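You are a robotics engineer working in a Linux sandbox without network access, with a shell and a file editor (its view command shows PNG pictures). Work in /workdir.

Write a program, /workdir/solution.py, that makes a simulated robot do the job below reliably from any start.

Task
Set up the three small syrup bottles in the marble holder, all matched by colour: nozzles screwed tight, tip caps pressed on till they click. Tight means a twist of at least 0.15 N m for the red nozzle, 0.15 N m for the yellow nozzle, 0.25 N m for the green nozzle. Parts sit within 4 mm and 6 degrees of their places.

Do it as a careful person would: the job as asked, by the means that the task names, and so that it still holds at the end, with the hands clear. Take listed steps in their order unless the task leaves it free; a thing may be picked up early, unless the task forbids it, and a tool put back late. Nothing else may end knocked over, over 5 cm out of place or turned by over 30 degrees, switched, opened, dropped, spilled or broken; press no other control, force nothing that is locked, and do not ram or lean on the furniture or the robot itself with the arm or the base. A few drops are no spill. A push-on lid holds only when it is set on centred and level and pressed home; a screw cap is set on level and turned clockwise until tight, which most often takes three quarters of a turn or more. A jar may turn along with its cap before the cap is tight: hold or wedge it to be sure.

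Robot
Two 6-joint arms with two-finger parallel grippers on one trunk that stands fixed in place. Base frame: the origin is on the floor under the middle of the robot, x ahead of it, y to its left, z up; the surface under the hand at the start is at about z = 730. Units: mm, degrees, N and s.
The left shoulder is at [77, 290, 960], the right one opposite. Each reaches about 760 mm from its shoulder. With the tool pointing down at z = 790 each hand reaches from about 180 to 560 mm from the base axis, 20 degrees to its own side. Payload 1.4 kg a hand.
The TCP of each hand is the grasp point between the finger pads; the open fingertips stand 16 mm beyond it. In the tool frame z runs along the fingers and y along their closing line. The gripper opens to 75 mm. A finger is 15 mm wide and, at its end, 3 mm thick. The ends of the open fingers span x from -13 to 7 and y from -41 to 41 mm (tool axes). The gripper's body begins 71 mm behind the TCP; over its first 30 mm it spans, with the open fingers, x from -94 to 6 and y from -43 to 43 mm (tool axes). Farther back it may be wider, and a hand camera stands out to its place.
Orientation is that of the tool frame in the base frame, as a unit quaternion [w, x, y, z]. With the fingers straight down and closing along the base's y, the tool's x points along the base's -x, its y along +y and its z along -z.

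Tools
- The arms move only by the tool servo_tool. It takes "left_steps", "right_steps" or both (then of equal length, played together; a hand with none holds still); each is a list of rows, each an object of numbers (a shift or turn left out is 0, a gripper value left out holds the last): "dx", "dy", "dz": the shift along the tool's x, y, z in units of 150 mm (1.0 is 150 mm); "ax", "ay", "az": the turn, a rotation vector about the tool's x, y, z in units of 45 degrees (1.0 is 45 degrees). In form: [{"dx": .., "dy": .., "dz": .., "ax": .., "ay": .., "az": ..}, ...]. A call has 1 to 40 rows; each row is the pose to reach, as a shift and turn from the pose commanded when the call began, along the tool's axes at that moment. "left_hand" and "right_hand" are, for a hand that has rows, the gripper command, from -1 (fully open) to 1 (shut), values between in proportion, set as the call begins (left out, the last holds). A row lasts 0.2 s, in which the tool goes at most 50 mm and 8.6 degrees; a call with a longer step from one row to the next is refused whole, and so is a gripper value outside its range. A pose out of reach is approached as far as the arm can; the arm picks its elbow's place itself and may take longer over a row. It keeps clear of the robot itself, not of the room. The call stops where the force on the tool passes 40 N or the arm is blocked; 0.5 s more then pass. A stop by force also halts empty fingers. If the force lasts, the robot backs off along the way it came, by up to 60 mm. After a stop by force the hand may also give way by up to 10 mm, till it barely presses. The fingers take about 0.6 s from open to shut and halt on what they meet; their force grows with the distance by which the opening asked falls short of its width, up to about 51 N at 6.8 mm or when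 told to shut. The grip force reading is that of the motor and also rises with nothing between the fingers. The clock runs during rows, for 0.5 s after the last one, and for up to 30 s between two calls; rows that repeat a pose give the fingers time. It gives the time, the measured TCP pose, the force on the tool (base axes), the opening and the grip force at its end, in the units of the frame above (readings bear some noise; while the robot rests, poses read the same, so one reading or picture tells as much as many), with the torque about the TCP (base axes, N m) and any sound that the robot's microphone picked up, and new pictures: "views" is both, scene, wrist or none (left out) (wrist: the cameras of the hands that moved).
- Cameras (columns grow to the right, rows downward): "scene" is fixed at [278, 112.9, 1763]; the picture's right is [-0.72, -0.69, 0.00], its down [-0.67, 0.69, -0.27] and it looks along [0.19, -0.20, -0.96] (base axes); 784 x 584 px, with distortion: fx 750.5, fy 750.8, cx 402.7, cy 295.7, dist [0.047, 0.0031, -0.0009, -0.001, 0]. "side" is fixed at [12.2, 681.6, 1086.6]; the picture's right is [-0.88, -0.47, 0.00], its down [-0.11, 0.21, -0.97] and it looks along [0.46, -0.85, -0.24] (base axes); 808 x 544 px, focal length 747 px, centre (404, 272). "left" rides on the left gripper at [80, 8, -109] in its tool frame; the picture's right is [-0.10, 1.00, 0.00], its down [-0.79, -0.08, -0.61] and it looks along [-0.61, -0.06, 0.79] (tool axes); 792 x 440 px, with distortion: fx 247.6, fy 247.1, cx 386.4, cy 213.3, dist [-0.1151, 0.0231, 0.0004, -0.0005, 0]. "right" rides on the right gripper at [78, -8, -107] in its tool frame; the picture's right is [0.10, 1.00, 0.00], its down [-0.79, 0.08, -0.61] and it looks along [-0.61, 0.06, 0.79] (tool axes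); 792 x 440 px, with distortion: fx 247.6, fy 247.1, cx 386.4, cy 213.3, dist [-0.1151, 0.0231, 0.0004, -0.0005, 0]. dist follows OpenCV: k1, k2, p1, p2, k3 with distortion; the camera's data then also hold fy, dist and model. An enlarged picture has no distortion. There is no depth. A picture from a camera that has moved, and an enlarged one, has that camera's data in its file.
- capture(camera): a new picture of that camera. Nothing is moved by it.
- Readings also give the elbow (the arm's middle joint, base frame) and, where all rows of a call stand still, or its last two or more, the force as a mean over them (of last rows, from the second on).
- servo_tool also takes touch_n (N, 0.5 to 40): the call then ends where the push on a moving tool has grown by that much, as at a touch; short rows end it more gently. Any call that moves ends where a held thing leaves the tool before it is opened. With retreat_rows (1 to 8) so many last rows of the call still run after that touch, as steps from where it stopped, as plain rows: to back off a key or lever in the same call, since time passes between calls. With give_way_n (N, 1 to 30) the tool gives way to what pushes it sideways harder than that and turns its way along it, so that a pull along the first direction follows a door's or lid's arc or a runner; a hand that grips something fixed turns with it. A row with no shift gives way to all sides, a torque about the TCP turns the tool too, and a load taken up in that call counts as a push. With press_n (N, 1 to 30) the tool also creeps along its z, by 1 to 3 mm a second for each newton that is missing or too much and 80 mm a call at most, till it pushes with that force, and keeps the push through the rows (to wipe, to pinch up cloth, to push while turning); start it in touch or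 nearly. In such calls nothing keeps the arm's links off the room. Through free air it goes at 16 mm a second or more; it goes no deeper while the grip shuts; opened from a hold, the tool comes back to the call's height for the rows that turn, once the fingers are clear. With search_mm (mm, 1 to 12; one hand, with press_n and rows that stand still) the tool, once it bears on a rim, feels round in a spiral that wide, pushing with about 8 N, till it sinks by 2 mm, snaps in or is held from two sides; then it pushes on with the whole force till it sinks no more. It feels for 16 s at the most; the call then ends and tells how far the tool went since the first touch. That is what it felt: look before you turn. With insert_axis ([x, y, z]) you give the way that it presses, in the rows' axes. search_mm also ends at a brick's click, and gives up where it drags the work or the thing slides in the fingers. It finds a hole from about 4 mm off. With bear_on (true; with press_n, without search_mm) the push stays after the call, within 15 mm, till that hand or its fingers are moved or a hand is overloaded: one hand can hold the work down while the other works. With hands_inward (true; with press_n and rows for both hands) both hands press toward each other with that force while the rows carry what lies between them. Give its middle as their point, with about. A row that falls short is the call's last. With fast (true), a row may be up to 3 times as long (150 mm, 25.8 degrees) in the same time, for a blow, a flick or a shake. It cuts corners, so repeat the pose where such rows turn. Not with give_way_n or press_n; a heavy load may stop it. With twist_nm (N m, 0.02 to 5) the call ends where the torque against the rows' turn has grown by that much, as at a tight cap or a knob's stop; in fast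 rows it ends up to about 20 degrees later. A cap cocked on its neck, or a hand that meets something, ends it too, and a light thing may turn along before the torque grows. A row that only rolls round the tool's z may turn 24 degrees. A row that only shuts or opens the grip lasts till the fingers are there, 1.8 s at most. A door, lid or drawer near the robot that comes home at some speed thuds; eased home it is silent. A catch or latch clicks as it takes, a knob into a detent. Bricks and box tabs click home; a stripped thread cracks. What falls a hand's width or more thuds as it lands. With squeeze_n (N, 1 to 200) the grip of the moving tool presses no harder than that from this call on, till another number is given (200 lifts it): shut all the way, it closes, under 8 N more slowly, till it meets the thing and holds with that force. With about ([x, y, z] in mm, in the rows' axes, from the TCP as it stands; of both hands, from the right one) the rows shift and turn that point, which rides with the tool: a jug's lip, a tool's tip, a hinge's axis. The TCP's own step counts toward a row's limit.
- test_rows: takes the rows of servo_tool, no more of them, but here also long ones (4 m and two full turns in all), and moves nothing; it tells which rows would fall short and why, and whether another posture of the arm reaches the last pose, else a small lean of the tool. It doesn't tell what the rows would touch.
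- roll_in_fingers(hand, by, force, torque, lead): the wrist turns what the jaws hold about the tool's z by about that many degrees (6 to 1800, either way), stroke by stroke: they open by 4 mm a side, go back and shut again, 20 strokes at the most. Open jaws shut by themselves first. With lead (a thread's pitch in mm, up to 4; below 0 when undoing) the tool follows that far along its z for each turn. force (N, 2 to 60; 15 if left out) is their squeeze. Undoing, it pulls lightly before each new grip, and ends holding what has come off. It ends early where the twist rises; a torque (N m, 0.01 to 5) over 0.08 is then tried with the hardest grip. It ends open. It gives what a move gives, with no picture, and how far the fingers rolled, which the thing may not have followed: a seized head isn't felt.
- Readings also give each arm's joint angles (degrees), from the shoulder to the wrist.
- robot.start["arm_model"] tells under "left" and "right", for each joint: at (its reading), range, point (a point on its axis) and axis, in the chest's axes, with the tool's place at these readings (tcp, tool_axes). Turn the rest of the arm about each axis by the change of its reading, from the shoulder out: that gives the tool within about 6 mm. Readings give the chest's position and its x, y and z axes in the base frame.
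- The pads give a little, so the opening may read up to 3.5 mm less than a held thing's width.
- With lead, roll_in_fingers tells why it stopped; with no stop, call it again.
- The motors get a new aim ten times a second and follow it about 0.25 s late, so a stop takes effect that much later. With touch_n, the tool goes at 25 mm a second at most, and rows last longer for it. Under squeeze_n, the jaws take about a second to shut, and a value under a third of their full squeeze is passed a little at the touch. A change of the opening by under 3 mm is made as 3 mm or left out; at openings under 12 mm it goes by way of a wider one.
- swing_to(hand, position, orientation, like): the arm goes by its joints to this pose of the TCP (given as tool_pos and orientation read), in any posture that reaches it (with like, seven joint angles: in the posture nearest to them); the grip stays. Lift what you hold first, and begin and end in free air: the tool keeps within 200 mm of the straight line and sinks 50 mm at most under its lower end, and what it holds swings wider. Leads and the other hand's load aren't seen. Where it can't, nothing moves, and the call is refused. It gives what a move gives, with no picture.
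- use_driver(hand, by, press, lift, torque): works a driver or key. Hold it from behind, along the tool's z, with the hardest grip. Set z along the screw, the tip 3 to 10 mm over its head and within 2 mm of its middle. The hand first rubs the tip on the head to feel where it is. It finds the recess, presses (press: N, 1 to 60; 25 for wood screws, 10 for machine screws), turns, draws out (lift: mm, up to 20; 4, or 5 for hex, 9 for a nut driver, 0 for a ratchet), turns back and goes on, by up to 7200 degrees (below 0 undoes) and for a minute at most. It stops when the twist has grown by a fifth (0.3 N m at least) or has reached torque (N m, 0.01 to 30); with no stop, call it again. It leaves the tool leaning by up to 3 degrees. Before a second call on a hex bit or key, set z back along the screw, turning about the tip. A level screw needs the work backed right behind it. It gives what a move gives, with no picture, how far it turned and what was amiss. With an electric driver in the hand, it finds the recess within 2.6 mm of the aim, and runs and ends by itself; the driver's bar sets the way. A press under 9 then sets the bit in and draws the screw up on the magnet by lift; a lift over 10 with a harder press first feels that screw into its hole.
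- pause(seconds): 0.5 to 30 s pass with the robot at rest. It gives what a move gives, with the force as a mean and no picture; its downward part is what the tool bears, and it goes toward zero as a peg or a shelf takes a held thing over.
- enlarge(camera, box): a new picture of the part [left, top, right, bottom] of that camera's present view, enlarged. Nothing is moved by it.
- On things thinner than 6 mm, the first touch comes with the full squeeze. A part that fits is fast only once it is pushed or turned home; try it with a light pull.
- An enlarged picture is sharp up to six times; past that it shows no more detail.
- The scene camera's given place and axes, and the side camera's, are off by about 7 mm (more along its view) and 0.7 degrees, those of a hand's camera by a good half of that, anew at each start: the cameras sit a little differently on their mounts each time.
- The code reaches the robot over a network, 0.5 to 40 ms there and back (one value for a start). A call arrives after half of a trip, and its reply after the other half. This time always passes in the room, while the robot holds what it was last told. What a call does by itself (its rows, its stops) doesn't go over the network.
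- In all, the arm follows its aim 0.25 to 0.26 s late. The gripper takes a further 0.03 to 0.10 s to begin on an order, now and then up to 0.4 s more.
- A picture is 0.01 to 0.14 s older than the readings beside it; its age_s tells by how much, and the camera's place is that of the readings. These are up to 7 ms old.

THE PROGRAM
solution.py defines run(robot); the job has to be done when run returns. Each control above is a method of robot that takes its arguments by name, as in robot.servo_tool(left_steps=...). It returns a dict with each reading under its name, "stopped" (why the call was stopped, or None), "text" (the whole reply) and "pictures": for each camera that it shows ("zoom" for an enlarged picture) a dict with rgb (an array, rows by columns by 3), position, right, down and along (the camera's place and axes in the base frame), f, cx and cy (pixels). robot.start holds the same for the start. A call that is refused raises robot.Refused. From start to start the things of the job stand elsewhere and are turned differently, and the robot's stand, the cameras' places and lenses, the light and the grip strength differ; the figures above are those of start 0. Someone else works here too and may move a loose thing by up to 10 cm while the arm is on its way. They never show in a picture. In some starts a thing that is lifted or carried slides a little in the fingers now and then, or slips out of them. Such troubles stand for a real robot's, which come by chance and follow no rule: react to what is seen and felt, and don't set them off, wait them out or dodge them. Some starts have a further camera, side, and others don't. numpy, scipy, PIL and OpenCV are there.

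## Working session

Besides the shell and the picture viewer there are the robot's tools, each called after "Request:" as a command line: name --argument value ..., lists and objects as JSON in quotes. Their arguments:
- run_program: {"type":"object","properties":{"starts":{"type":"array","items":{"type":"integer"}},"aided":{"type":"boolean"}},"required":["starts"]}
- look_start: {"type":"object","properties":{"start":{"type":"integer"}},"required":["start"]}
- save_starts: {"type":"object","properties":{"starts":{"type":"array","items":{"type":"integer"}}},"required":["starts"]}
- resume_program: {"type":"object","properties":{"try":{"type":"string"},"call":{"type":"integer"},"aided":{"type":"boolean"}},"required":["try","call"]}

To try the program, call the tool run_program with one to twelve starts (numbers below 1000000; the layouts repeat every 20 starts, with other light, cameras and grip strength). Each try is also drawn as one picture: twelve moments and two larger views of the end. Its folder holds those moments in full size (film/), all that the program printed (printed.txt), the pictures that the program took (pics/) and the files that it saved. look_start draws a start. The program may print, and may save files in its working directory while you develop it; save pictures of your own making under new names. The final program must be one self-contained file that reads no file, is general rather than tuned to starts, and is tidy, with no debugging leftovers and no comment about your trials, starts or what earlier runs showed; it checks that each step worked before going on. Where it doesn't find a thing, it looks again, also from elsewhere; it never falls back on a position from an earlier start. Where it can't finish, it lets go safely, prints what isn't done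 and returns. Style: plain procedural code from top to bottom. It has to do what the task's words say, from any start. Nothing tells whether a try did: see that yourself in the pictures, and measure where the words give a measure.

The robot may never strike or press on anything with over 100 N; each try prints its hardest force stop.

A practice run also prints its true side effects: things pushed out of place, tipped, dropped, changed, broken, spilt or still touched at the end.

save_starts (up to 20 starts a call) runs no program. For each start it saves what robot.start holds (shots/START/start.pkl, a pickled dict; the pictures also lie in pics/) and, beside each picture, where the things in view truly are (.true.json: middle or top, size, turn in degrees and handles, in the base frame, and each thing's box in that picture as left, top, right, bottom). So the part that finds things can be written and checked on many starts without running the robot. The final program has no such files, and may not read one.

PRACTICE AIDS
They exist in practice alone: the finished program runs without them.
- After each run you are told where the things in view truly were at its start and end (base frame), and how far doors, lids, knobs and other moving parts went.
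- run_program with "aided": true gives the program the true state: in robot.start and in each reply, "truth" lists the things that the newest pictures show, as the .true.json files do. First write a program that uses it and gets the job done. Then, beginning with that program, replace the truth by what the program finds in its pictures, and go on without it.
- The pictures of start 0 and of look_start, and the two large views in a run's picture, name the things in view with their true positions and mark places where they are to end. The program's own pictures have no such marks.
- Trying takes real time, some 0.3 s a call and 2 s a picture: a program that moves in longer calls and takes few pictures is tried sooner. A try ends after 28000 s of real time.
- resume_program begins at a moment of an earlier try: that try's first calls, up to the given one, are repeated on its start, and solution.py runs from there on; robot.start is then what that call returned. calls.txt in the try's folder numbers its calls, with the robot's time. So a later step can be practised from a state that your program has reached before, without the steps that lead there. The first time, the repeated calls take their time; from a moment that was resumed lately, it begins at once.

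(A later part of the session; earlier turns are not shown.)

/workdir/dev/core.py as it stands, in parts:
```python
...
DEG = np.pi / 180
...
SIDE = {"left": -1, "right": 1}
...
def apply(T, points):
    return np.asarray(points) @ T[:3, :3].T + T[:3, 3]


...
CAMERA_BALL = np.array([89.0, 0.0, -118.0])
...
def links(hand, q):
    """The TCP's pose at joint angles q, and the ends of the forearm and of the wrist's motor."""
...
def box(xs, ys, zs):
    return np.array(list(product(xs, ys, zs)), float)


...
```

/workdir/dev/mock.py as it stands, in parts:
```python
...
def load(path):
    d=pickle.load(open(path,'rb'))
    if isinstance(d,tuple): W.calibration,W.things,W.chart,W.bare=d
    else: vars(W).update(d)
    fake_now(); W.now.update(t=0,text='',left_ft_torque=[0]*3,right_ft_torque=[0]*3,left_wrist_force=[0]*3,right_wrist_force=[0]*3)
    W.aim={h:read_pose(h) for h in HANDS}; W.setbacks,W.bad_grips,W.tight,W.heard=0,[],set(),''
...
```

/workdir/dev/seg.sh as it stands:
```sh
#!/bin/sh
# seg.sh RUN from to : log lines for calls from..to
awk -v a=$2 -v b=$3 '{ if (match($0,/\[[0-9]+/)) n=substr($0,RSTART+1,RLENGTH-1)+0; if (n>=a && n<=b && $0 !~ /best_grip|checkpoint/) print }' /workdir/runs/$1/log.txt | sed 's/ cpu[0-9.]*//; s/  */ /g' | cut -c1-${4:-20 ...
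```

```bash
cd /workdir && sh dev/seg.sh 026_start4 20 120 260
```

```text
 [32-32 t74] hole_evidence [10] red cap -> 0.4 
 [32-32 t74] hole_evidence [10] yellow cap -> 0.17 
 [32-32 t74] hole_evidence [10] green cap -> 0.36 
 [32-32 t74] best_work_spot green bottle ['green nozzle', 'green cap'] -> [ 460. -140. 730.] 
 [33-34 t107] travel left [441.2 222.3 860.7] -> None 
 [35-36 t107] look_closely left ['green bottle'] -> ok green bottle fit 0.94/72 [466.5 221.7 729.5] | gB [476, 225, 790] y-106 t0
 [32-40 t111] take green bottle [ 460. -140. 729.5] -> True 
 [40-41 t118] travel left [ 456.7 -137.5 827.4] -> None 
 [32-47 t124] move_over green bottle [ 460. -140. 730.] -> None 
 [47-48 t130] travel left [281.1 445.2 961.7] -> None 
 [49-50 t138] travel right [388.3 25. 796.2] -> None 
 [51-52 t138] look_closely right ['green nozzle'] -> ok green nozzle fit 0.58/62 [389.9 26.5 729.9] | gN [394, 28, 749] y-107 t0
 [47-58 t144] take green nozzle [ 462.6 -143.1 837.1] True -> True 
 [58-59 t152] travel right [ 461.4 -141.7 879.1] -> None 
 [60-61 t152] look_closely right ['green nozzle', 'green bottle'] -> ok green nozzle fit 0.91/33 [ 464.3 -140.3 870.9] green bottle fit 0.76/68 [ 465.5 -144.2 729.5] | gN [468, -138, 889] y25 t1 gB [470, -140, 790] y-143 t0
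 [61-67 t157] line_up green nozzle 0 [ 465.5 -144.2 851.5] -> None err [0.4 0.5 0. ]
 *[67] lined q7 -100 green nozzle [ 465.1 -144.8 851.5] tilt 0.4 F [0.2 0.2 0.9] Mz 0.00 gap 37.7 gB [470, -140, 790] y-143 t0 gN [469, -142, 870] y25 t0
 *[69] turned q7 -75 green nozzle [ 470.3 -140.4 851. ] tilt 1.1 F [-4.4 -1.2 5. ] Mz 0.05 gap 37.7 gB [475, -136, 791] y-160 t2 gN [474, -138, 870] y0 t1
 *[70] turned q7 -19 green nozzle [ 476.7 -139.5 850.2] tilt 1.8 F [-4.2 -1.7 6.3] Mz 0.09 gap 37.7 gB [486, -137, 790] y143 t1 gN [482, -136, 869] y-59 t2
 [73-74 t167] look_closely right ['green nozzle', 'green bottle'] -> RAISED green nozzle fit 0.94/33 [ 464.7 -146.6 858.5] green bottle fit 0.19/68 [ 465.5 -144.2 729.5] | gN [469, -144, 877] y24 t1 gB [486, -136, 790] y143 t0
[32-74 t167] set_nozzle_on green nozzle green bottle green cap -> RAISED 
Setback: the green bottle isn't seen where it should be
 [76-77 t176] travel right [388.1 26.2 752.8] -> None 
 [83-84 t182] travel left [281.1 445.2 961.7] -> None 
 [84-85 t190] travel right [ 277. -454.4 963.1] -> None 
[74-85 t190] back_out -> None 
 [117-117 t257] seek [10] green bottle -> True 
[85-117 t257] look_again -> None 
 [117-117 t257] best_work_spot green bottle ['green nozzle', 'green cap'] -> None 
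[117-117 t257] set_nozzle_on green nozzle green bottle green cap -> RAISED 
Setback: there is no room to work on the green bottle
 [119-120 t266] travel left [281.1 445.2 961.7] -> None 
 [120-121 t266] travel right [ 277. -454.4 963.1] -> None 
[117-121 t266] back_out -> None 
```

```bash
cd /workdir && for s in 0 1 4 8; do echo == $s; grep -E "\] (lined|turned|ran) |set_nozzle_on" runs/026_start$s/log.txt | sed 's/ cpu[0-9.]*//; s/  */ /g; s/nozzle/N/g; s/ gap 3[0-9.]*//' | cut -c1-170; done
```

```text
== 0
 *[67] lined q7 -104 green N [363.9 -1.1 852.3] tilt 0.2 F [ 0.2 -0.6 1.1] Mz 0.02 gB [362, 1, 790] y-87 t0 gN [361, 3, 871] y-110 t0
 *[69] turned q7 -79 green N [363.1 -1.4 842.8] tilt 0.2 F [-1.9 -2.3 0.7] Mz 0.07 gB [361, 3, 790] y-107 t0 gN [360, 3, 862] y-135 t0
 *[72] ran q7 104 green N [367. 0.7 841.8] tilt 1.1 F [2.3 0.2 5.9] Mz 0.07 gB [366, 2, 790] y-172 t1 gN [365, 1, 861] y30 t1
[32-75 t166] set_N_on green N green bottle green cap -> None 
 *[212] lined q7 -104 yellow N [322.9 60.2 852.5] tilt 0.1 F [ 0.2 -0.2 0.2] Mz 0.00 yB [318, 63, 790] y-36 t0 yN [318, 65, 870] y120 t1
 *[214] turned q7 -80 yellow N [321.9 58.7 843.6] tilt 0.4 F [ 0.4 -0.2 0.6] Mz 0.05 yB [318, 63, 790] y-48 t0 yN [318, 64, 862] y96 t1
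 *[217] ran q7 104 yellow N [324.5 60.3 842.2] tilt 1.1 F [2. 1.9 7.1] Mz 0.05 yB [322, 62, 790] y-88 t1 yN [322, 61, 860] y-99 t1
[171-220 t448] set_N_on yellow N yellow bottle yellow cap -> None 
 *[349] lined q7 -101 red N [301.2 -98.8 852.3] tilt 0.9 F [-1.8 -2.6 0.4] Mz 0.00 rB [300, -96, 790] y-35 t0 rN [299, -95, 871] y-2 t1
 *[351] turned q7 -76 red N [ 300.4 -101.5 843.1] tilt 0.9 F [-1.8 -1.7 2.9] Mz 0.03 rB [297, -97, 790] y-50 t1 rN [298, -96, 862] y-26 t1
 *[354] ran q7 100 red N [303. -99.3 841. ] tilt 1.0 F [ 1.6 -0.5 9.6] Mz 0.09 rB [300, -97, 790] y-63 t1 rN [300, -98, 860] y139 t1
[313-357 t721] set_N_on red N red bottle red cap -> None 
== 1
 *[71] lined q7 -103 green N [382. 2.8 852.2] tilt 0.2 F [2.7 2.5 0.5] Mz 0.02 gB [385, -3, 790] y103 t0 gN [382, -3, 870] y55 t1
 *[73] turned q7 -79 green N [384.4 1.7 842.8] tilt 0.2 F [-3.1 -2.9 2.2] Mz -0.03 gB [385, -2, 790] y89 t1 gN [385, -1, 862] y31 t1
 *[76] ran q7 104 green N [384.1 2.2 841.5] tilt 0.6 F [0.5 0.6 6.9] Mz 0.09 gB [387, -6, 790] y30 t0 gN [387, -6, 860] y-164 t0
[32-79 t160] set_N_on green N green bottle green cap -> None 
 *[267] lined q7 -104 yellow N [382.1 2.5 852.5] tilt 0.3 F [0.5 0.8 0.4] Mz 0.04 yB [384, -2, 790] y-120 t0 yN [382, -3, 870] y153 t1
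 *[269] turned q7 -79 yellow N [382.2 2.6 843. ] tilt 0.7 F [-3. -1.2 0.2] Mz 0.04 yB [382, -1, 790] y-137 t0 yN [382, -1, 862] y128 t0
 *[272] ran q7 105 yellow N [380.9 6.3 841.6] tilt 0.8 F [-1.3 -2.2 5.8] Mz 0.04 yB [385, -1, 790] y177 t1 yN [384, -2, 860] y-66 t1
[228-275 t432] set_N_on yellow N yellow bottle yellow cap -> None 
 *[649] lined q7 -103 red N [ 402.9 -123.2 852.1] tilt 0.4 F [1.7 0.8 1.3] Mz 0.03 rB [405, -128, 790] y46 t0 rN [402, -128, 871] y-90 t1
 *[651] turned q7 -79 red N [ 409.5 -123.7 850.1] tilt 1.5 F [-0.1 -0.6 3.7] Mz 0.02 rB [410, -126, 791] y29 t2 rN [409, -126, 869] y-114 t2
 *[652] turned q7 -23 red N [ 407.5 -119.7 843.1] tilt 0.9 F [4.2 2.3 4.9] Mz 0.06 rB [408, -122, 790] y-26 t1 rN [409, -122, 862] y-174 t1
 *[654] ran q7 103 red N [ 410.4 -119. 841.8] tilt 0.6 F [ 1.6 -0.5 7.2] Mz 0.03 rB [413, -126, 790] y-67 t1 rN [411, -127, 861] y50 t1
[610-657 t1020] set_N_on red N red bottle red cap -> None 
== 4
 *[67] lined q7 -100 green N [ 465.1 -144.8 851.5] tilt 0.4 F [0.2 0.2 0.9] Mz 0.00 gB [470, -140, 790] y-143 t0 gN [469, -142, 870] y25 t0
 *[69] turned q7 -75 green N [ 470.3 -140.4 851. ] tilt 1.1 F [-4.4 -1.2 5. ] Mz 0.05 gB [475, -136, 791] y-160 t2 gN [474, -138, 870] y0 t1
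 *[70] turned q7 -19 green N [ 476.7 -139.5 850.2] tilt 1.8 F [-4.2 -1.7 6.3] Mz 0.09 gB [486, -137, 790] y143 t1 gN [482, -136, 869] y-59 t2
[32-74 t167] set_N_on green N green bottle green cap -> RAISED 
[117-117 t257] set_N_on green N green bottle green cap -> RAISED 
 *[207] lined q7 -99 yellow N [359.9 -59.9 851.7] tilt 0.3 F [-1.1 -0.3 -0.3] Mz 0.04 yB [365, -57, 790] y-114 t0 yN [364, -58, 871] y48 t1
 *[209] turned q7 -74 yellow N [367.3 -54.9 849.3] tilt 1.5 F [-0.6 -0.2 5.3] Mz 0.04 yB [370, -51, 791] y-133 t4 yN [372, -53, 869] y24 t2
 *[210] turned q7 -18 yellow N [363.8 -52.3 842.5] tilt 0.8 F [-2.9 -2.6 4. ] Mz 0.05 yB [369, -48, 790] y-174 t0 yN [369, -48, 861] y-36 t0
 *[212] ran q7 108 yellow N [364.8 -48.3 840.7] tilt 1.1 F [-1.7 -0.6 6.3] Mz 0.02 yB [371, -45, 790] y147 t1 yN [371, -47, 861] y-171 t1
[153-215 t441] set_N_on yellow N yellow bottle yellow cap -> None 
[403-451 t796] set_N_on red N red bottle red cap -> RAISED 
 *[514] lined q7 104 red N [429.1 138.7 851.3] tilt 0.2 F [0.4 0.4 1.1] Mz 0.01 rB [434, 142, 790] y-14 t0 rN [434, 143, 870] y51 t0
 *[516] turned q7 79 red N [427.4 140.7 842.3] tilt 0.2 F [-4.7 1.3 1.5] Mz 0.08 rB [432, 144, 790] y-38 t1 rN [432, 144, 862] y27 t1
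 *[519] ran q7 -102 red N [430.4 140.3 840.6] tilt 1.1 F [-2. 1.2 6.9] Mz -0.02 rB [436, 144, 791] y-82 t2 rN [434, 144, 861] y-168 t2
[494-522 t937] set_N_on red N red bottle red cap -> None 
 *[743] lined q7 -101 green N [466.1 -80. 851.8] tilt 0.5 F [ 0.3 -0.1 -0.2] Mz 0.01 gB [469, -76, 790] y143 t0 gN [470, -78, 870] y51 t1
 *[745] turned q7 -76 green N [466.3 -83.9 850.9] tilt 0.5 F [-4.8 -3.5 3.4] Mz 0.00 gB [469, -75, 790] y143 t0 gN [469, -81, 870] y26 t1
 *[746] turned q7 -19 green N [462.9 -77.2 850.7] tilt 0.7 F [-5.2 -2.5 4.7] Mz 0.03 gB [473, -67, 790] y112 t0 gN [467, -73, 870] y-33 t0
 *[757] lined q7 -100 green N [468.7 -70.1 852.2] tilt 0.8 F [-0.8 0. 0.5] Mz 0.05 gB [472, -67, 790] y112 t0 gN [473, -70, 871] y51 t1
 *[759] turned q7 -75 green N [466.9 -73.6 851.2] tilt 1.2 F [-2.1 -1.6 5.1] Mz 0.02 gB [472, -66, 790] y112 t0 gN [471, -72, 870] y26 t2
 *[760] turned q7 -19 green N [466.7 -65.4 850.7] tilt 1.2 F [-3.5 -0.6 4.4] Mz 0.02 gB [478, -57, 790] y71 t1 gN [470, -62, 870] y-33 t1
[707-764 t1301] set_N_on green N green bottle green cap -> RAISED 
 *[844] lined q7 -100 green N [423.4 -96.8 851.8] tilt 0.5 F [ 0.1 -0.9 -0.5] Mz 0.01 gB [428, -93, 790] y75 t0 gN [427, -95, 871] y-140 t0
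 *[846] turned q7 -75 green N [428.3 -92.6 851.1] tilt 1.2 F [1.3 2. 5.9] Mz 0.07 gB [432, -88, 791] y54 t2 gN [432, -89, 870] y-164 t1
 *[847] turned q7 -18 green N [432.2 -88.7 850.3] tilt 1.2 F [-1.8 -0.8 5.9] Mz 0.04 gB [442, -85, 790] y8 t1 gN [437, -84, 870] y136 t1
[806-851 t1457] set_N_on green N green bottle green cap -> RAISED 
 *[1003] lined q7 -100 green N [437.7 -87.9 850.8] tilt 0.4 F [-0.3 0.6 2.1] Mz -0.02 gB [442, -84, 790] y8 t0 gN [442, -86, 870] y-23 t1
 *[1005] turned q7 -75 green N [439.7 -86.9 850.1] tilt 0.9 F [-3.5 -1. 4. ] Mz 0.07 gB [447, -81, 790] y-3 t0 gN [443, -84, 870] y-48 t1
 *[1006] turned q7 -19 green N [444.1 -82.7 850.4] tilt 1.6 F [-1.6 0. 5.4] Mz 0.02 gB [457, -80, 790] y-42 t1 gN [448, -79, 870] y-107 t1
[982-1010 t1735] set_N_on green N green bottle green cap -> RAISED 
 *[1073] lined q7 -100 green N [453.3 -82.9 850.3] tilt 0.3 F [-0.7 0.3 -0.3] Mz -0.02 gB [457, -79, 790] y-42 t0 gN [457, -80, 869] y70 t0
 *[1075] turned q7 -75 green N [451.7 -85.7 842.9] tilt 0.2 F [-2.2 -1.8 1.7] Mz -0.01 gB [455, -84, 790] y-67 t1 gN [455, -83, 862] y46 t1
 *[1078] ran q7 107 green N [453.6 -86.6 841.5] tilt 0.5 F [-2.3 -2.9 5.1] Mz 0.06 gB [461, -85, 790] y-160 t1 gN [460, -86, 861] y-149 t1
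[1053-1081 t1866] set_N_on green N green bottle green cap -> None 
== 8
 *[84] lined q7 103 red N [300.4 100.3 850.9] tilt 0.3 F [ 1.6 -1.2 0.8] Mz -0.01 rB [312, 104, 790] y-57 t0 rN [312, 106, 872] y99 t0
 *[86] turned q7 79 red N [298.8 100.9 840.5] tilt 0.6 F [-2.6 2.1 3. ] Mz 0.03 rB [311, 106, 790] y-78 t0 rN [312, 106, 862] y75 t1
 *[89] ran q7 -108 red N [300.7 100.2 838.6] tilt 0.8 F [-0.5 -0.8 9.5] Mz 0.04 rB [311, 104, 790] y-88 t1 rN [310, 104, 860] y-131 t1
[32-92 t186] set_N_on red N red bottle red cap -> None 
 *[303] lined q7 103 yellow N [300.9 101.2 851.7] tilt 0.2 F [ 0.7 -0.3 0.5] Mz 0.01 yB [312, 105, 790] y-9 t0 yN [312, 106, 873] y5 t0
 *[305] turned q7 78 yellow N [297.5 101.4 840.9] tilt 1.1 F [-0.4 1.2 1.8] Mz 0.06 yB [308, 107, 790] y-30 t1 yN [310, 107, 862] y-19 t1
 *[308] ran q7 -109 yellow N [301.3 101.2 838.5] tilt 0.9 F [-3.3 2.1 8.9] Mz 0.09 yB [311, 105, 790] y-53 t1 yN [310, 104, 860] y136 t1
[264-311 t491] set_N_on yellow N yellow bottle yellow cap -> None 
 *[590] lined q7 -101 green N [282.9 -42. 850.1] tilt 0.4 F [-0.7 -2.2 0.8] Mz 0.03 gB [293, -37, 790] y54 t0 gN [293, -40, 871] y1 t1
 *[592] turned q7 -77 green N [284.6 -38.5 848.6] tilt 0.8 F [ 0.4 -0.2 7.4] Mz 0.08 gB [295, -32, 790] y39 t0 gN [294, -35, 870] y-23 t1
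 *[593] turned q7 -21 green N [286.1 -31.6 848.3] tilt 1.6 F [-0.8 1. 6.4] Mz 0.07 gB [302, -25, 790] y0 t0 gN [295, -27, 869] y-82 t1
[556-597 t966] set_N_on green N green bottle green cap -> RAISED 
 *[660] lined q7 -102 green N [292.4 -30. 851.8] tilt 0.3 F [ 0.4 -0.2 0.7] Mz 0.00 gB [302, -25, 790] y0 t0 gN [302, -27, 872] y101 t1
 *[662] turned q7 -77 green N [297.8 -23.6 849.1] tilt 2.1 F [-1.4 -0.1 4.9] Mz 0.06 gB [306, -19, 791] y-14 t5 gN [307, -20, 870] y76 t3
 *[663] turned q7 -22 green N [300.1 -19.4 849.6] tilt 1.1 F [-3.1 -2.5 7.5] Mz 0.04 gB [311, -13, 792] y-59 t7 gN [310, -14, 871] y17 t1
[639-667 t1102] set_N_on green N green bottle green cap -> RAISED 
 *[790] lined q7 106 green N [424.2 96.8 852.4] tilt 0.1 F [ 3.3 -2. 0.3] Mz 0.02 gB [436, 102, 790] y-59 t0 gN [436, 103, 872] y105 t0
 *[792] turned q7 81 green N [423.9 97.9 841.3] tilt 0.1 F [-1.9 0.3 0.4] Mz 0.04 gB [435, 103, 790] y-80 t0 gN [435, 103, 862] y81 t0
 *[795] ran q7 -102 green N [424.4 97.2 839.6] tilt 0.8 F [ 2.3 -2.9 7. ] Mz 0.10 gB [434, 100, 790] y-161 t1 gN [433, 101, 861] y-114 t1
[736-798 t1323] set_N_on green N green bottle green cap -> None 
```

```bash
cd /workdir && ls runs/026_start4/pics | head -40 | tr '\n' ' '; ls runs/026_start4/pics | wc -l; sed -n 55,75p runs/026_start4/calls.txt | cut -c1-150
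```

```text
000_left.json 000_left.png 000_right.json 000_right.png 000_scene.json 000_scene.png 000_side.json 000_side.png 006_left.json 006_left.png 009_left.json 009_left.png 012_left.json 012_left.png 014_zoom.json 014_zoom.png 017_left.json 017_left.png 020_left.json 020_left.png 025_right.json 025_right.png 028_right.json 028_right.png 031_right.json 031_right.png 033_zoom.json 033_zoom.png 036_right.json 036_right.png 039_right.json 039_right.png 045_left.json 045_left.png 046_zoom.json 046_zoom.png 065_right.json 065_right.png 066_zoom.json 066_zoom.png 516
55 140.4 s servo_tool
56 141.2 s servo_tool
57 142.8 s servo_tool
58 143.5 s servo_tool
59 152.3 s servo_tool
60 152.3 s capture
61 152.4 s enlarge
62 153.2 s servo_tool
63 154.0 s servo_tool
64 154.7 s servo_tool
65 155.4 s servo_tool
66 156.1 s servo_tool
67 156.8 s servo_tool
68 157.6 s servo_tool
69 159.0 s servo_tool
70 162.5 s servo_tool
71 163.2 s servo_tool
72 164.0 s servo_tool
73 167.1 s servo_tool
74 167.1 s enlarge
75 167.9 s servo_tool
```

```bash
cd /workdir && python - <<'E'
import glob,cv2,numpy as np,json
def zooms(run):
    return sorted(glob.glob(f'runs/{run}/pics/*_zoom.png'),key=lambda p:int(p.split('/')[-1].split('_')[0]))
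Z=zooms('026_start4'); print([z.split('/')[-1][:-9] for z in Z])
Z8=zooms('026_start8'); print([z.split('/')[-1][:-9] for z in Z8])
a=[cv2.imread(p) for p in (Z[4],Z8[5])]
print(a[0].shape)
cv2.imwrite('dev/v.png',np.vstack([cv2.resize(x,(a[0].shape[1],a[0].shape[0])) for x in a]))
E
```

```text
['014', '033', '046', '066', '076', '090', '115', '133', '157', '174', '185', '204', '222', '232', '253', '262', '264', '271', '279', '286', '294', '300', '307', '314', '320', '327', '334', '348', '367', '384', '394', '395', '424', '431', '444', '448', '466', '485', '494', '517', '533', '544', '554', '575', '584', '586', '592', '600', '607', '614', '621', '629', '636', '651', '670', '675', '683', '684', '712', '737', '752', '763', '780', '787', '802', '816', '838', '854', '864', '882', '892', '906', '927', '943', '953', '962', '984', '1000', '1010', '1019', '1028', '1039', '1045', '1053', '1068', '1090', '1106', '1116', '1125', '1145', '1160', '1167', '1169', '1177', '1184', '1192', '1200', '1207', '1213', '1219', '1228', '1245', '1262', '1279', '1288', '1289', '1303', '1304', '1349', '1358', '1367', '1371', '1380', '1393']
['014', '034', '047', '066', '087', '096', '119', '129', '131', '139', '148', '155', '162', '169', '178', '187', '194', '219', '227', '228', '244', '245', '277', '286', '299', '305', '323', '334', '355', '364', '366', '375', '382', '390', '397', '403', '409', '417', '425', '438', '459', '467', '468', '501', '508', '531', '547', '557', '583', '599', '610', '625', '633', '648', '670', '685', '696', '706', '720', '743', '758', '770', '779', '791', '796', '813', '832', '839', '861', '868', '870', '876', '883', '891', '899', '906', '913', '921', '929', '954', '972', '976', '984', '985', '1019', '1027', '1039']
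(441, 792, 3)
```

View /workdir/dev/v.png

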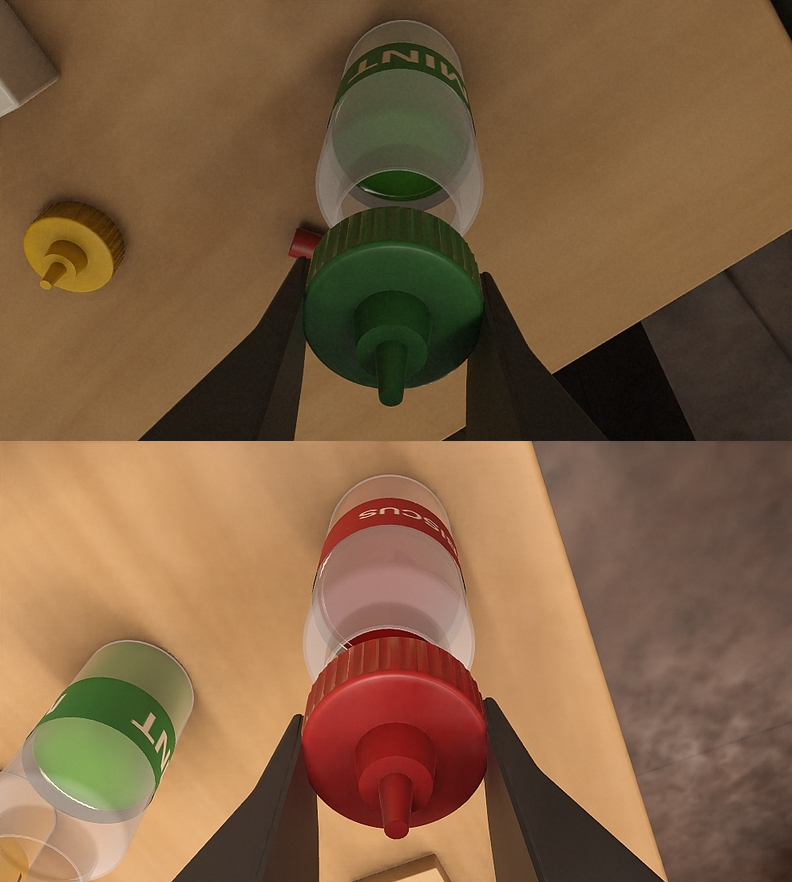

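```bash
cd /workdir && for s in 0 1 4 8; do echo == $s; grep -E "\] (cap lined|sighted|fetched) |press_cap_on|snap|click" runs/026_start$s/log.txt | sed 's/ cpu[0-9.]*//; s/  */ /g; s/nozzle/N/g; s/ F \[[^]]*\] Mz [-0-9.]*//; s/ y-*[0-9]* t/ t/g' | cut -c1-150; done
```

```text
== 0
[450-450 t845] press_cap_on red N red bottle red cap -> RAISED 
[488-488 t928] press_cap_on red N red bottle red cap -> RAISED 
 *[633] fetched q7 21 green cap [458.6 -79.5 736.4] tilt 90.0 gap 12.6 gN [369, 1, 857] t0 gC [456, -78, 737] t90
 *[638] sighted fit 0.34 q7 9 green cap [402.6 46.8 898.5] tilt 0.7 gap 12.6 gN [369, 1, 857] t0 gC [402, 49, 901] t1
 *[643] cap lined q7 9 green cap [371. -2.1 887.8] tilt 0.3 gap 12.6 gN [369, 1, 857] t0 gC [369, 2, 891] t0
 ![655] heard: snap
[623-659 t1180] press_cap_on green N green bottle green cap -> None 
 *[791] fetched q7 14 yellow cap [ 566.8 -161.2 738. ] tilt 89.6 gap 12.2 yN [499, -98, 754] t90 yC [559, -156, 738] t91
[782-795 t1398] press_cap_on yellow N yellow bottle yellow cap -> RAISED 
 *[847] fetched q7 86 yellow cap [ 568.1 -163.4 736.7] tilt 89.8 gap 12.6 yN [499, -98, 754] t90 yC [567, -163, 737] t90
[838-852 t1523] press_cap_on yellow N yellow bottle yellow cap -> RAISED 
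[894-894 t1615] press_cap_on red N red bottle red cap -> RAISED 
[931-931 t1694] press_cap_on red N red bottle red cap -> RAISED 
 *[977] fetched q7 -100 yellow cap [ 563.1 -165.8 736.9] tilt 89.7 gap 12.8 yN [499, -98, 754] t90 yC [561, -163, 739] t90
[967-982 t1800] press_cap_on yellow N yellow bottle yellow cap -> RAISED 
[1026-1035 t1912] press_cap_on yellow N yellow bottle yellow cap -> RAISED 
[1074-1074 t1995] press_cap_on red N red bottle red cap -> RAISED 
[1110-1110 t2070] press_cap_on red N red bottle red cap -> RAISED 
Not done: the red tip cap is not clicked on; the red bottle is not in its well; the yellow tip cap is not clicked on; the yellow bottle is not in its 
== 1
 *[180] fetched q7 -54 green cap [ 458. -187.9 741.8] tilt 0.9 gap 12.8 gN [386, -8, 857] t0 gC [459, -192, 744] t1
 *[184] sighted fit 0.92 q7 -81 green cap [338.3 -5.3 898.8] tilt 0.2 gap 12.8 gN [386, -8, 857] t0 gC [339, -10, 899] t1
 *[191] cap lined q7 -86 green cap [383.3 -2.9 888.2] tilt 0.5 gap 12.8 gN [386, -8, 857] t0 gC [384, -7, 889] t1
 ![201] heard: snap
[170-205 t339] press_cap_on green N green bottle green cap -> None 
 *[379] fetched q7 73 yellow cap [ 392. -231.5 738.7] tilt 89.8 gap 12.5 yN [387, -2, 857] t0 yC [394, -236, 740] t90
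 *[384] sighted fit 0.88 q7 -85 yellow cap [369.9 53.9 904.9] tilt 0.8 gap 12.2 yN [387, -2, 857] t0 yC [372, 49, 905] t1
 *[391] cap lined q7 -93 yellow cap [383.1 4.5 888.7] tilt 0.5 gap 12.2 yN [387, -2, 857] t0 yC [384, 1, 889] t1
 *[401] sighted fit 0.94 q7 -86 yellow cap [367. 56. 902.9] tilt 0.5 gap 12.2 yN [387, -2, 857] t0 yC [370, 51, 903] t1
 *[407] cap lined q7 -94 yellow cap [381.9 3.9 888.5] tilt 0.2 gap 12.2 yN [387, -2, 857] t0 yC [383, 0, 888] t0
 *[417] sighted fit 0.88 q7 -86 yellow cap [365.2 53.4 897.3] tilt 0.5 gap 12.2 yN [387, -2, 857] t0 yC [368, 48, 897] t1
 *[426] cap lined q7 -94 yellow cap [383.5 2.8 888.1] tilt 0.5 gap 12.2 yN [387, -2, 857] t0 yC [385, -1, 888] t1
 *[458] sighted fit 0.88 q7 -86 yellow cap [366.1 54.8 902.8] tilt 0.7 gap 12.2 yN [388, -1, 857] t0 yC [369, 50, 902] t1
 *[464] cap lined q7 -93 yellow cap [381.7 5.6 888.9] tilt 0.6 gap 12.2 yN [388, -1, 857] t0 yC [383, 2, 889] t1
[368-470 t672] press_cap_on yellow N yellow bottle yellow cap -> RAISED 
Setback: the yellow cap doesn't click on
 *[526] fetched q7 98 yellow cap [ 395.2 -229.3 741.6] tilt 89.9 gap 12.5 yN [388, -1, 857] t0 yC [400, -242, 744] t87
 *[531] sighted fit 1.00 q7 88 yellow cap [356.7 -40.5 895.3] tilt 4.2 gap 12.5 yN [388, -1, 857] t0 yC [358, -45, 893] t4
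 *[538] cap lined q7 97 yellow cap [384.8 1.6 890.5] tilt 1.0 gap 12.5 yN [388, -1, 857] t0 yC [387, -3, 889] t1
 ![552] heard: snap
[515-556 t824] press_cap_on yellow N yellow bottle yellow cap -> None 
 *[771] fetched q7 -97 red cap [ 437.7 -310.3 738.3] tilt 90.0 gap 12.5 rN [414, -124, 857] t0 rC [438, -315, 741] t89
 *[776] sighted fit 1.00 q7 84 red cap [ 370.7 -155. 901.5] tilt 1.8 gap 12.5 rN [414, -124, 857] t0 rC [372, -161, 901] t2
 *[781] cap lined q7 97 red cap [ 411. -119.3 889.9] tilt 1.0 gap 12.5 rN [414, -124, 857] t0 rC [412, -124, 890] t1
 ![795] heard: snap
[759-799 t1220] press_cap_on red N red bottle red cap -> None 
== 4
 *[351] fetched q7 85 yellow cap [ 425.4 -240.9 739.9] tilt 89.9 gap 12.6 yN [374, -43, 857] t0 yC [432, -239, 742] t91
 *[356] sighted fit 0.94 q7 85 yellow cap [339.4 -93.3 901.7] tilt 1.1 gap 12.6 yN [374, -43, 857] t0 yC [347, -91, 904] t2
 *[362] cap lined q7 97 yellow cap [368.4 -46.6 888.5] tilt 0.3 gap 12.6 yN [374, -43, 857] t0 yC [376, -44, 890] t1
 ![374] heard: snap
[324-378 t668] press_cap_on yellow N yellow bottle yellow cap -> None 
 *[630] fetched q7 75 red cap [438.2 -63.7 737.1] tilt 89.4 gap 12.4 rN [440, 144, 857] t0 rC [442, -60, 738] t90
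 *[635] sighted fit 1.00 q7 82 red cap [474. 180.5 902.7] tilt 1.0 gap 12.4 rN [440, 144, 857] t0 rC [479, 182, 904] t1
 *[641] cap lined q7 91 red cap [434.3 144.5 888.1] tilt 0.6 gap 12.4 rN [440, 144, 857] t0 rC [440, 147, 890] t1
 ![654] heard: snap
[616-658 t1127] press_cap_on red N red bottle red cap -> None 
 *[1223] fetched q7 -21 green cap [ 417.5 -202.4 737.8] tilt 90.8 gap 12.8 gN [389, 1, 857] t0 gC [423, -200, 738] t91
 *[1228] sighted fit 0.37 q7 10 green cap [427. -39.5 901.7] tilt 1.2 gap 12.8 gN [389, 1, 857] t0 gC [433, -36, 904] t1
 *[1233] cap lined q7 14 green cap [383.1 -0.1 885.4] tilt 0.2 gap 12.8 gN [389, 1, 857] t0 gC [389, 4, 888] t1
 *[1243] sighted fit 0.41 q7 12 green cap [421.3 -33. 892.2] tilt 7.5 gap 12.8 gN [389, 1, 857] t0 gC [427, -28, 895] t1
 *[1250] cap lined q7 22 green cap [380.4 -3.4 885.3] tilt 0.3 gap 12.8 gN [389, 1, 857] t0 gC [388, 1, 888] t8
 ![1275] heard: snap
[1196-1279 t2119] press_cap_on green N green bottle green cap -> None 
== 8
 *[192] fetched q7 19 red cap [ 387.7 -320.6 740.9] tilt 90.6 gap 12.7 rN [311, 102, 857] t0 rC [400, -319, 742] t90
 *[197] sighted fit 0.39 q7 -4 red cap [335.6 141.6 900.4] tilt 0.3 gap 12.7 rN [311, 102, 857] t0 rC [347, 145, 904] t1
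 *[202] cap lined q7 -4 red cap [296.2 100.3 886.5] tilt 0.2 gap 12.7 rN [311, 102, 857] t0 rC [306, 106, 891] t1
 *[213] sighted fit 0.38 q7 -4 red cap [331.9 138.7 897.8] tilt 0.3 gap 12.7 rN [311, 102, 857] t0 rC [343, 142, 902] t1
 *[221] cap lined q7 -4 red cap [298.3 96.1 882.3] tilt 0.5 gap 12.4 rN [311, 102, 857] t0 rC [309, 101, 887] t0
 ![234] heard: snap
[183-238 t370] press_cap_on red N red bottle red cap -> None 
 *[420] fetched q7 3 yellow cap [ 497.4 -324. 741.3] tilt 89.9 gap 12.4 yN [308, 105, 857] t0 yC [512, -322, 741] t90
 *[425] sighted fit 1.00 q7 89 yellow cap [282. 48.8 898.4] tilt 0.8 gap 12.4 yN [308, 105, 857] t0 yC [294, 52, 902] t0
 *[432] cap lined q7 98 yellow cap [296.3 101.1 887.9] tilt 0.5 gap 12.4 yN [308, 105, 857] t0 yC [308, 104, 891] t1
 ![447] heard: snap
[411-451 t673] press_cap_on yellow N yellow bottle yellow cap -> None 
 *[921] fetched q7 37 green cap [ 418.6 -196.4 738.2] tilt 90.5 gap 12.7 gN [438, 101, 857] t0 gC [430, -194, 743] t91
 *[926] sighted fit 0.34 q7 4 green cap [468.1 58.9 906.6] tilt 0.4 gap 12.7 gN [438, 101, 857] t0 gC [479, 63, 909] t0
 *[931] cap lined q7 4 green cap [424.5 97. 884.6] tilt 0.1 gap 12.7 gN [438, 101, 857] t0 gC [436, 100, 887] t0
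 ![949] heard: snap
[890-953 t1542] press_cap_on green N green bottle green cap -> None 
```

```bash
cd /workdir/dev && cat > t23.py <<'E'
from x import *
from core import *
from scipy.optimize import least_squares
good,bad=pickle.load(open('body2.pkl','rb'))
TB=np.array([links(h,q)[0] for h,b,s,q in bad]); TO=np.array([links(h,b)[0] for h,b,s,q in bad]); TG=np.array([links(h,q)[0] for h,q in good])
def P(T,c): return T[:,:3,:3]@c+T[:,:3,3]
cam=P(TB,CAMERA_BALL); rail=~((cam[:,0]<185)&(cam[:,2]<885)); print(rail.sum())
def sd(p,X,Z):
    a,b=p[:,0]-X,p[:,2]-Z
    return np.hypot(np.maximum(a,0),np.maximum(b,0))+np.minimum(np.maximum(a,b),0)
for c0 in ([-94,0,-60],[-44,0,-60],[-140,0,-60]):
    f=lambda v: sd(P(TB[rail],v[:3]),v[3],v[4])-v[5]
    r=least_squares(lambda v:np.r_[f(v),0.01*(v[3]-150),0.01*(v[4]-850)],[*c0,150,850,50],loss='soft_l1',f_scale=3); v=r.x
    d=f(v); g=sd(P(TG,v[:3]),v[3],v[4])-v[5]; o=sd(P(TO[rail],v[:3]),v[3],v[4])-v[5]
    print(v.round(1),'res',np.percentile(d,[0,5,50,95,100]).round(1),'good<0',(g<0).sum(),np.sort(g)[:8].round(1),'bad max',np.sort(o)[-5:].round(1))
f=lambda v: sd(P(TB[~rail],v[:3]),v[3],v[4])-v[5]
r=least_squares(lambda v:np.r_[f(v),0.01*(v[3]-150),0.01*(v[4]-850)],[*CAMERA_BALL,150,850,20],loss='soft_l1',f_scale=3); v=r.x
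g=sd(P(TG,v[:3]),v[3],v[4])-v[5]
print('cam',v.round(1),np.percentile(f(v),[0,5,50,95,100]).round(1),(g<0).sum(),np.sort(g)[:8].round(1))
E
timeout 100 python t23.py
```

```text
128
[ -20.9    2.3  -71.2 -207.8  753.2  461.2] res [-24.3 -13.8  -0.1  18.3  30.6] good<0 106 [-30.1 -29.8 -29.6 -26.6 -26.  -20.3 -19.7 -19.6] bad max [19.4 22.7 23.4 23.6 26.6]
[ -20.9    2.3  -71.2 -207.7  753.2  461.2] res [-24.3 -13.8  -0.1  18.3  30.6] good<0 106 [-30.1 -29.8 -29.6 -26.6 -26.  -20.3 -19.7 -19.6] bad max [19.4 22.7 23.4 23.6 26.6]
[ -20.9    2.3  -71.2 -207.7  753.2  461.2] res [-24.3 -13.8  -0.1  18.3  30.6] good<0 106 [-30.1 -29.8 -29.6 -26.6 -26.  -20.3 -19.7 -19.6] bad max [19.4 22.7 23.4 23.6 26.6]
cam [  93.9   -1.4 -112.8  154.   841.8   21.2] [-5.  -3.7 -0.2  4.8  7. ] 10 [-5.  -3.1 -2.2 -2.  -1.6 -1.3 -0.9 -0.9]
```

```bash
cd /workdir && sh dev/seg.sh 026_start0 72 90 220; sh dev/seg.sh 026_start0 778 796 220
```

```text
 *[72] ran q7 104 green nozzle [367. 0.7 841.8] tilt 1.1 F [2.3 0.2 5.9] Mz 0.07 gap 37.7 gB [366, 2, 790] y-172 t1 gN [365, 1, 861] y30 t1
 ![78] right hand out of reach, approached as far as the arm can: row 23 (row 23: the arm would meet the robot's body; short by 3.0 mm and 0.0 degrees)
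 [76-78 t181] travel right [334.9 19.3 822.8] -> None 
 [79-80 t181] look_closely right ['green nozzle'] -> ok green nozzle fit 0.81/70 [367.2 1. 842.3] | gN [366, 3, 860] y30 t0
 ![81] right hand out of reach, approached as far as the arm can: row 1 (row 1: the arm would meet the robot's body; short by 18.0 mm and 0.0 degrees)
 ![82] right hand out of reach, approached as far as the arm can: row 1 (row 1: the arm would meet the robot's body; short by 20.0 mm and 0.0 degrees)
 ![83] right hand out of reach, approached as far as the arm can: row 1 (row 1: the arm would meet the robot's body; short by 19.0 mm and 0.0 degrees)
 ![84] right hand out of reach, approached as far as the arm can: row 1 (row 1: the arm would meet the robot's body; short by 20.0 mm and 0.0 degrees)
 [75-85 t186] steady green nozzle green cap -> RAISED 
[75-85 t186] tighten green nozzle green bottle green cap -> RAISED 
Setback: the green bottle can't be held
 ![87] right hand out of reach, approached as far as the arm can: row 1 (row 1: the arm would meet the robot's body; short by 6.0 mm and 0.0 degrees)
 ![89] right hand out of reach, approached as far as the arm can: row 1 (row 1: the arm would meet the robot's body; short by 16.0 mm and 0.0 degrees)
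 [89-90 t190] travel left [286.4 447.7 962.8] -> None 
 [90-91 t199] travel right [ 282.4 -460.5 965.5] -> None 
[85-91 t199] back_out -> None 
 [778-779 t1372] travel left [286.4 447.7 962.8] -> None 
 ![782] right hand out of reach, approached as far as the arm can: row 3 (row 3: the arm would meet the robot's body; short by 7.0 mm and 0.0 degrees)
 ![784] right hand out of reach, approached as far as the arm can: row 1 (row 1: the arm would meet the robot's body; short by 6.0 mm and 0.0 degrees)
 [783-784 t1380] travel right [ 533.6 -163.4 787.4] -> None 
 [785-786 t1380] look_closely right ['yellow cap'] -> ok yellow cap fit 0.85/66 [ 567.2 -160.6 735.9] | yC [565, -159, 737] y-176 t90
 [786-786 t1380] hole_evidence [1] yellow cap -> 4.0 
 [782-791 t1389] take yellow cap [365.5 -17.2 873.6] True -> True 
 *[791] fetched q7 14 yellow cap [ 566.8 -161.2 738. ] tilt 89.6 F [ 2.5 1.7 -2.1] Mz -0.05 gap 12.2 yN [499, -98, 754] y-87 t90 yC [559, -156, 738] y-90 t91
 [791-792 t1398] travel right [339.9 -72.4 899.8] -> None 
 [793-793 t1398] seek [1] yellow nozzle -> False 
 [794-795 t1398] look_closely right ['yellow nozzle'] -> RAISED yellow nozzle fit 0.00/61 [365.5 -17.2 837.6] | yN [499, -98, 754] y-87 t90
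[782-795 t1398] press_cap_on yellow nozzle yellow bottle yellow cap -> RAISED 
Setback: the yellow nozzle isn't seen where it should be
[795-806 t1425] back_out -> None 
```

```bash
cd /workdir/dev && cat > t24.py <<'E'
from x import *
from core import *
good,bad=pickle.load(open('body2.pkl','rb'))
TB=np.array([links(h,q)[0] for h,b,s,q in bad]); TO=np.array([links(h,b)[0] for h,b,s,q in bad]); TG=np.array([links(h,q)[0] for h,q in good])
def P(T,c): return T[:,:3,:3]@c+T[:,:3,3]
cam=P(TB,CAMERA_BALL); rail=~((cam[:,0]<185)&(cam[:,2]<885))
G=box(np.arange(-180,121,10),np.arange(-140,141,10),np.arange(-240,61,10))
def sd(T,X=154,Z=842):
    p=apply(T,G); a,b=p[:,0]-X,p[:,2]-Z
    return np.hypot(np.maximum(a,0),np.maximum(b,0))+np.minimum(np.maximum(a,b),0)
m=np.full(len(G),1e9)
for T in TG:
    if T[0,3]<420 and T[2,3]<1000: m=np.minimum(m,sd(T))
S=np.array([sd(T) for T in TO[rail]])
left=np.ones(len(S),bool)
for it in range(6):
    votes=((S<m-0.5)&left[:,None]).sum(0)-np.abs(m-20)*1e-3; k=votes.argmax(); hit=(S[:,k]<m[k]-0.5)
    print(G[k],'radius %.0f'%m[k],'votes',(hit&left).sum()); left&=~hit
    if not left.any(): break
print(left.sum())
for h,b,s,q in [b for b,r in zip(bad,rail) if r][::5]:
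    T=links(h,q)[0]; print(h[0],(q/DEG).round().astype(int),T[:3,3].round(),'-x in tool',(-T[0,:3]).round(2))
E
timeout 300 python t24.py
```

```text
[-40.   0. -70.] radius 68 votes 42
[ -50.    0. -140.] radius 37 votes 27
[ -60.    0. -180.] radius 24 votes 9
[-90. -40. -80.] radius 13 votes 7
[-60.  60. -50.] radius 24 votes 6
[-80.  30. -90.] radius 20 votes 4
33
l [ 66  24 118  45 121 -52] [278.  96. 852.] -x in tool [-0.39 -0.81 -0.43]
l [ 74  52  93  44 142 -70] [315. -24. 818.] -x in tool [-0.5  -0.47 -0.73]
l [ 67  36 112  26 102 -97] [281. -24. 770.] -x in tool [-0.94 -0.27 -0.22]
l [ 81  48  84  49 147 -84] [290. -98. 886.] -x in tool [-0.52 -0.21 -0.83]
l [ 74  51  86  75 131 -35] [270.  40. 849.] -x in tool [-0.27 -0.82 -0.51]
l [ 79  52  82  76 146 -53] [283. -17. 890.] -x in tool [-0.4  -0.51 -0.76]
l [ 71  47  77  54 105 -77] [285. -92. 828.] -x in tool [-0.81 -0.52 -0.26]
r [ 60  26 131  23 112 -71] [ 284. -115.  782.] -x in tool [-0.59  0.74 -0.32]
r [ 75  45 101  33 130 -85] [297.  39. 801.] -x in tool [-0.71  0.32 -0.62]
r [ 63  40 130  11 136 -78] [ 320. -120.  772.] -x in tool [-0.52  0.57 -0.63]
r [ 71  43 105  43 125 -60] [285. -32. 797.] -x in tool [-0.54  0.69 -0.49]
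r [ 70  17 128  55 138 -46] [ 267. -159.  905.] -x in tool [-0.29  0.73 -0.62]
r [ 66  30 137  25 150 -73] [ 304. -159.  848.] -x in tool [-0.38  0.54 -0.75]
r [ 74  51  77  74 128 -46] [279.  11. 864.] -x in tool [-0.41  0.75 -0.51]
l [ 77  44  94  38 134 -82] [297. -75. 849.] -x in tool [-0.65 -0.32 -0.69]
l [ 73  69  65  82 131 -32] [283.   9. 802.] -x in tool [-0.25 -0.84 -0.49]
l [ 79  54  74  48 136 -86] [ 297. -134.  855.] -x in tool [-0.66 -0.23 -0.71]
l [ 65  23 129  29 123 -58] [283. 110. 823.] -x in tool [-0.42 -0.77 -0.48]
l [ 76  64  63  82 142 -49] [302. -39. 857.] -x in tool [-0.38 -0.62 -0.69]
r [ 62  29 140  16 132 -70] [ 289. -170.  791.] -x in tool [-0.48  0.68 -0.55]
r [ 82  56  77  41 157 -91] [298. 142. 885.] -x in tool [-0.38  0.14 -0.91]
r [ 61  35 134  23 141 -56] [ 301. -183.  806.] -x in tool [-0.26  0.75 -0.61]
r [  80   66   55   42  138 -109] [304. 228. 852.] -x in tool [-0.64 -0.05 -0.77]
r [ 68  31 119  78 141 -17] [ 253. -185.  924.] -x in tool [ 0.    0.84 -0.55]
r [ 68  39 125  -1 137 -82] [329. -31. 796.] -x in tool [-0.51  0.42 -0.75]
r [ 60  28 123  56 126 -43] [ 264. -189.  852.] -x in tool [-0.25  0.91 -0.33]
```

```bash
cd /workdir/dev && cat > t25.py <<'E'
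from x import *
from core import *
good,bad=pickle.load(open('body2.pkl','rb'))
TB=np.array([links(h,q)[0] for h,b,s,q in bad]); TG=np.array([links(h,q)[0] for h,q in good])
def P(T,c): return T[:,:3,:3]@c+T[:,:3,3]
cam=P(TB,CAMERA_BALL); rail=~((cam[:,0]<185)&(cam[:,2]<885))
res=[]
for c in box(np.arange(-100,1,10),[0],np.arange(-150,-19,10)):
  pb,pg=P(TB[rail],c),P(TG,c)
  for X,Z in product((-200,0,100,154),(700,750,800,842,880)):
    sd=lambda p:np.hypot(np.maximum(p[:,0]-X,0),np.maximum(p[:,2]-Z,0))
    R=np.percentile(sd(pb),98); res.append(((sd(pg)<R).sum(),c,X,Z,R,sd(pb).max(),np.median(sd(pb))))
res.sort(key=lambda r:r[0])
for r in res[:8]: print(r)
print([r for r in res if r[2]==154 and r[3]==842][:3])
c=np.array([-44,0,-70.]); pb=P(TB[rail],c); 
hs=[b[0] for b,r in zip(bad,rail) if r]
o=np.argsort(pb[:,2]); print(np.array([pb[i]*(1,SIDE[hs[i]],1) for i in o[::3]]).round().astype(int).tolist())
E
timeout 300 python t25.py
```

```text
(np.int64(365), array([ -40.,    0., -110.]), 154, 880, np.float64(86.69386825929192), np.float64(90.72645086742433), np.float64(60.48119756863001))
(np.int64(370), array([ -30.,    0., -110.]), 154, 880, np.float64(92.4224777053815), np.float64(96.38578826914848), np.float64(65.61643928465902))
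(np.int64(371), array([ -30.,    0., -100.]), 100, 842, np.float64(153.93301032723252), np.float64(158.69509414559525), np.float64(128.55311181636216))
(np.int64(373), array([ -40.,    0., -100.]), 100, 842, np.float64(148.5871503865577), np.float64(153.06966963015748), np.float64(122.38858854148222))
(np.int64(383), array([ -50.,    0., -110.]), 154, 880, np.float64(82.2491922907645), np.float64(85.06862655509345), np.float64(54.55783027264377))
(np.int64(383), array([-40.,   0., -70.]), 0, 750, np.float64(277.0661259066462), np.float64(280.0082616687957), np.float64(254.60162797264786))
(np.int64(387), array([-50.,   0., -90.]), -200, 700, np.float64(470.0300947195947), np.float64(476.0753923545481), np.float64(443.12155769076327))
(np.int64(387), array([-50.,   0., -70.]), 0, 750, np.float64(270.88290691959537), np.float64(273.9066810096862), np.float64(247.1872101381469))
[(np.int64(388), array([-50.,   0., -90.]), 154, 842, np.float64(98.68053932910446), np.float64(100.47671761077329), np.float64(70.25878412522695)), (np.int64(392), array([-60.,   0., -90.]), 154, 842, np.float64(93.23888272102096), np.float64(94.67523770715401), np.float64(65.11501069950424)), (np.int64(402), array([-40.,   0., -90.]), 154, 842, np.float64(105.26057379192483), np.float64(106.54939351988887), np.float64(75.27435167802618))]
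[[269, -154, 780], [263, -121, 788], [241, -47, 791], [262, 138, 800], [220, -177, 803], [234, 25, 806], [238, 128, 809], [238, 60, 810], [240, -27, 811], [254, -1, 813], [225, -58, 815], [224, -136, 816], [268, -64, 823], [242, 62, 827], [227, 17, 828], [236, -70, 832], [245, 10, 834], [232, -134, 840], [223, -76, 845], [225, 66, 846], [248, 158, 848], [244, -31, 850], [227, -62, 852], [238, 121, 854], [228, -112, 859], [222, 27, 861], [228, -60, 862], [224, -163, 865], [221, 112, 869], [226, 36, 870], [230, 2, 872], [229, 4, 875], [217, -8, 879], [227, -34, 883], [225, 69, 886], [210, 116, 887], [231, -40, 890], [230, 62, 891], [219, -52, 899], [228, -79, 901], [200, 58, 909], [216, -127, 913], [211, -99, 917]]
```

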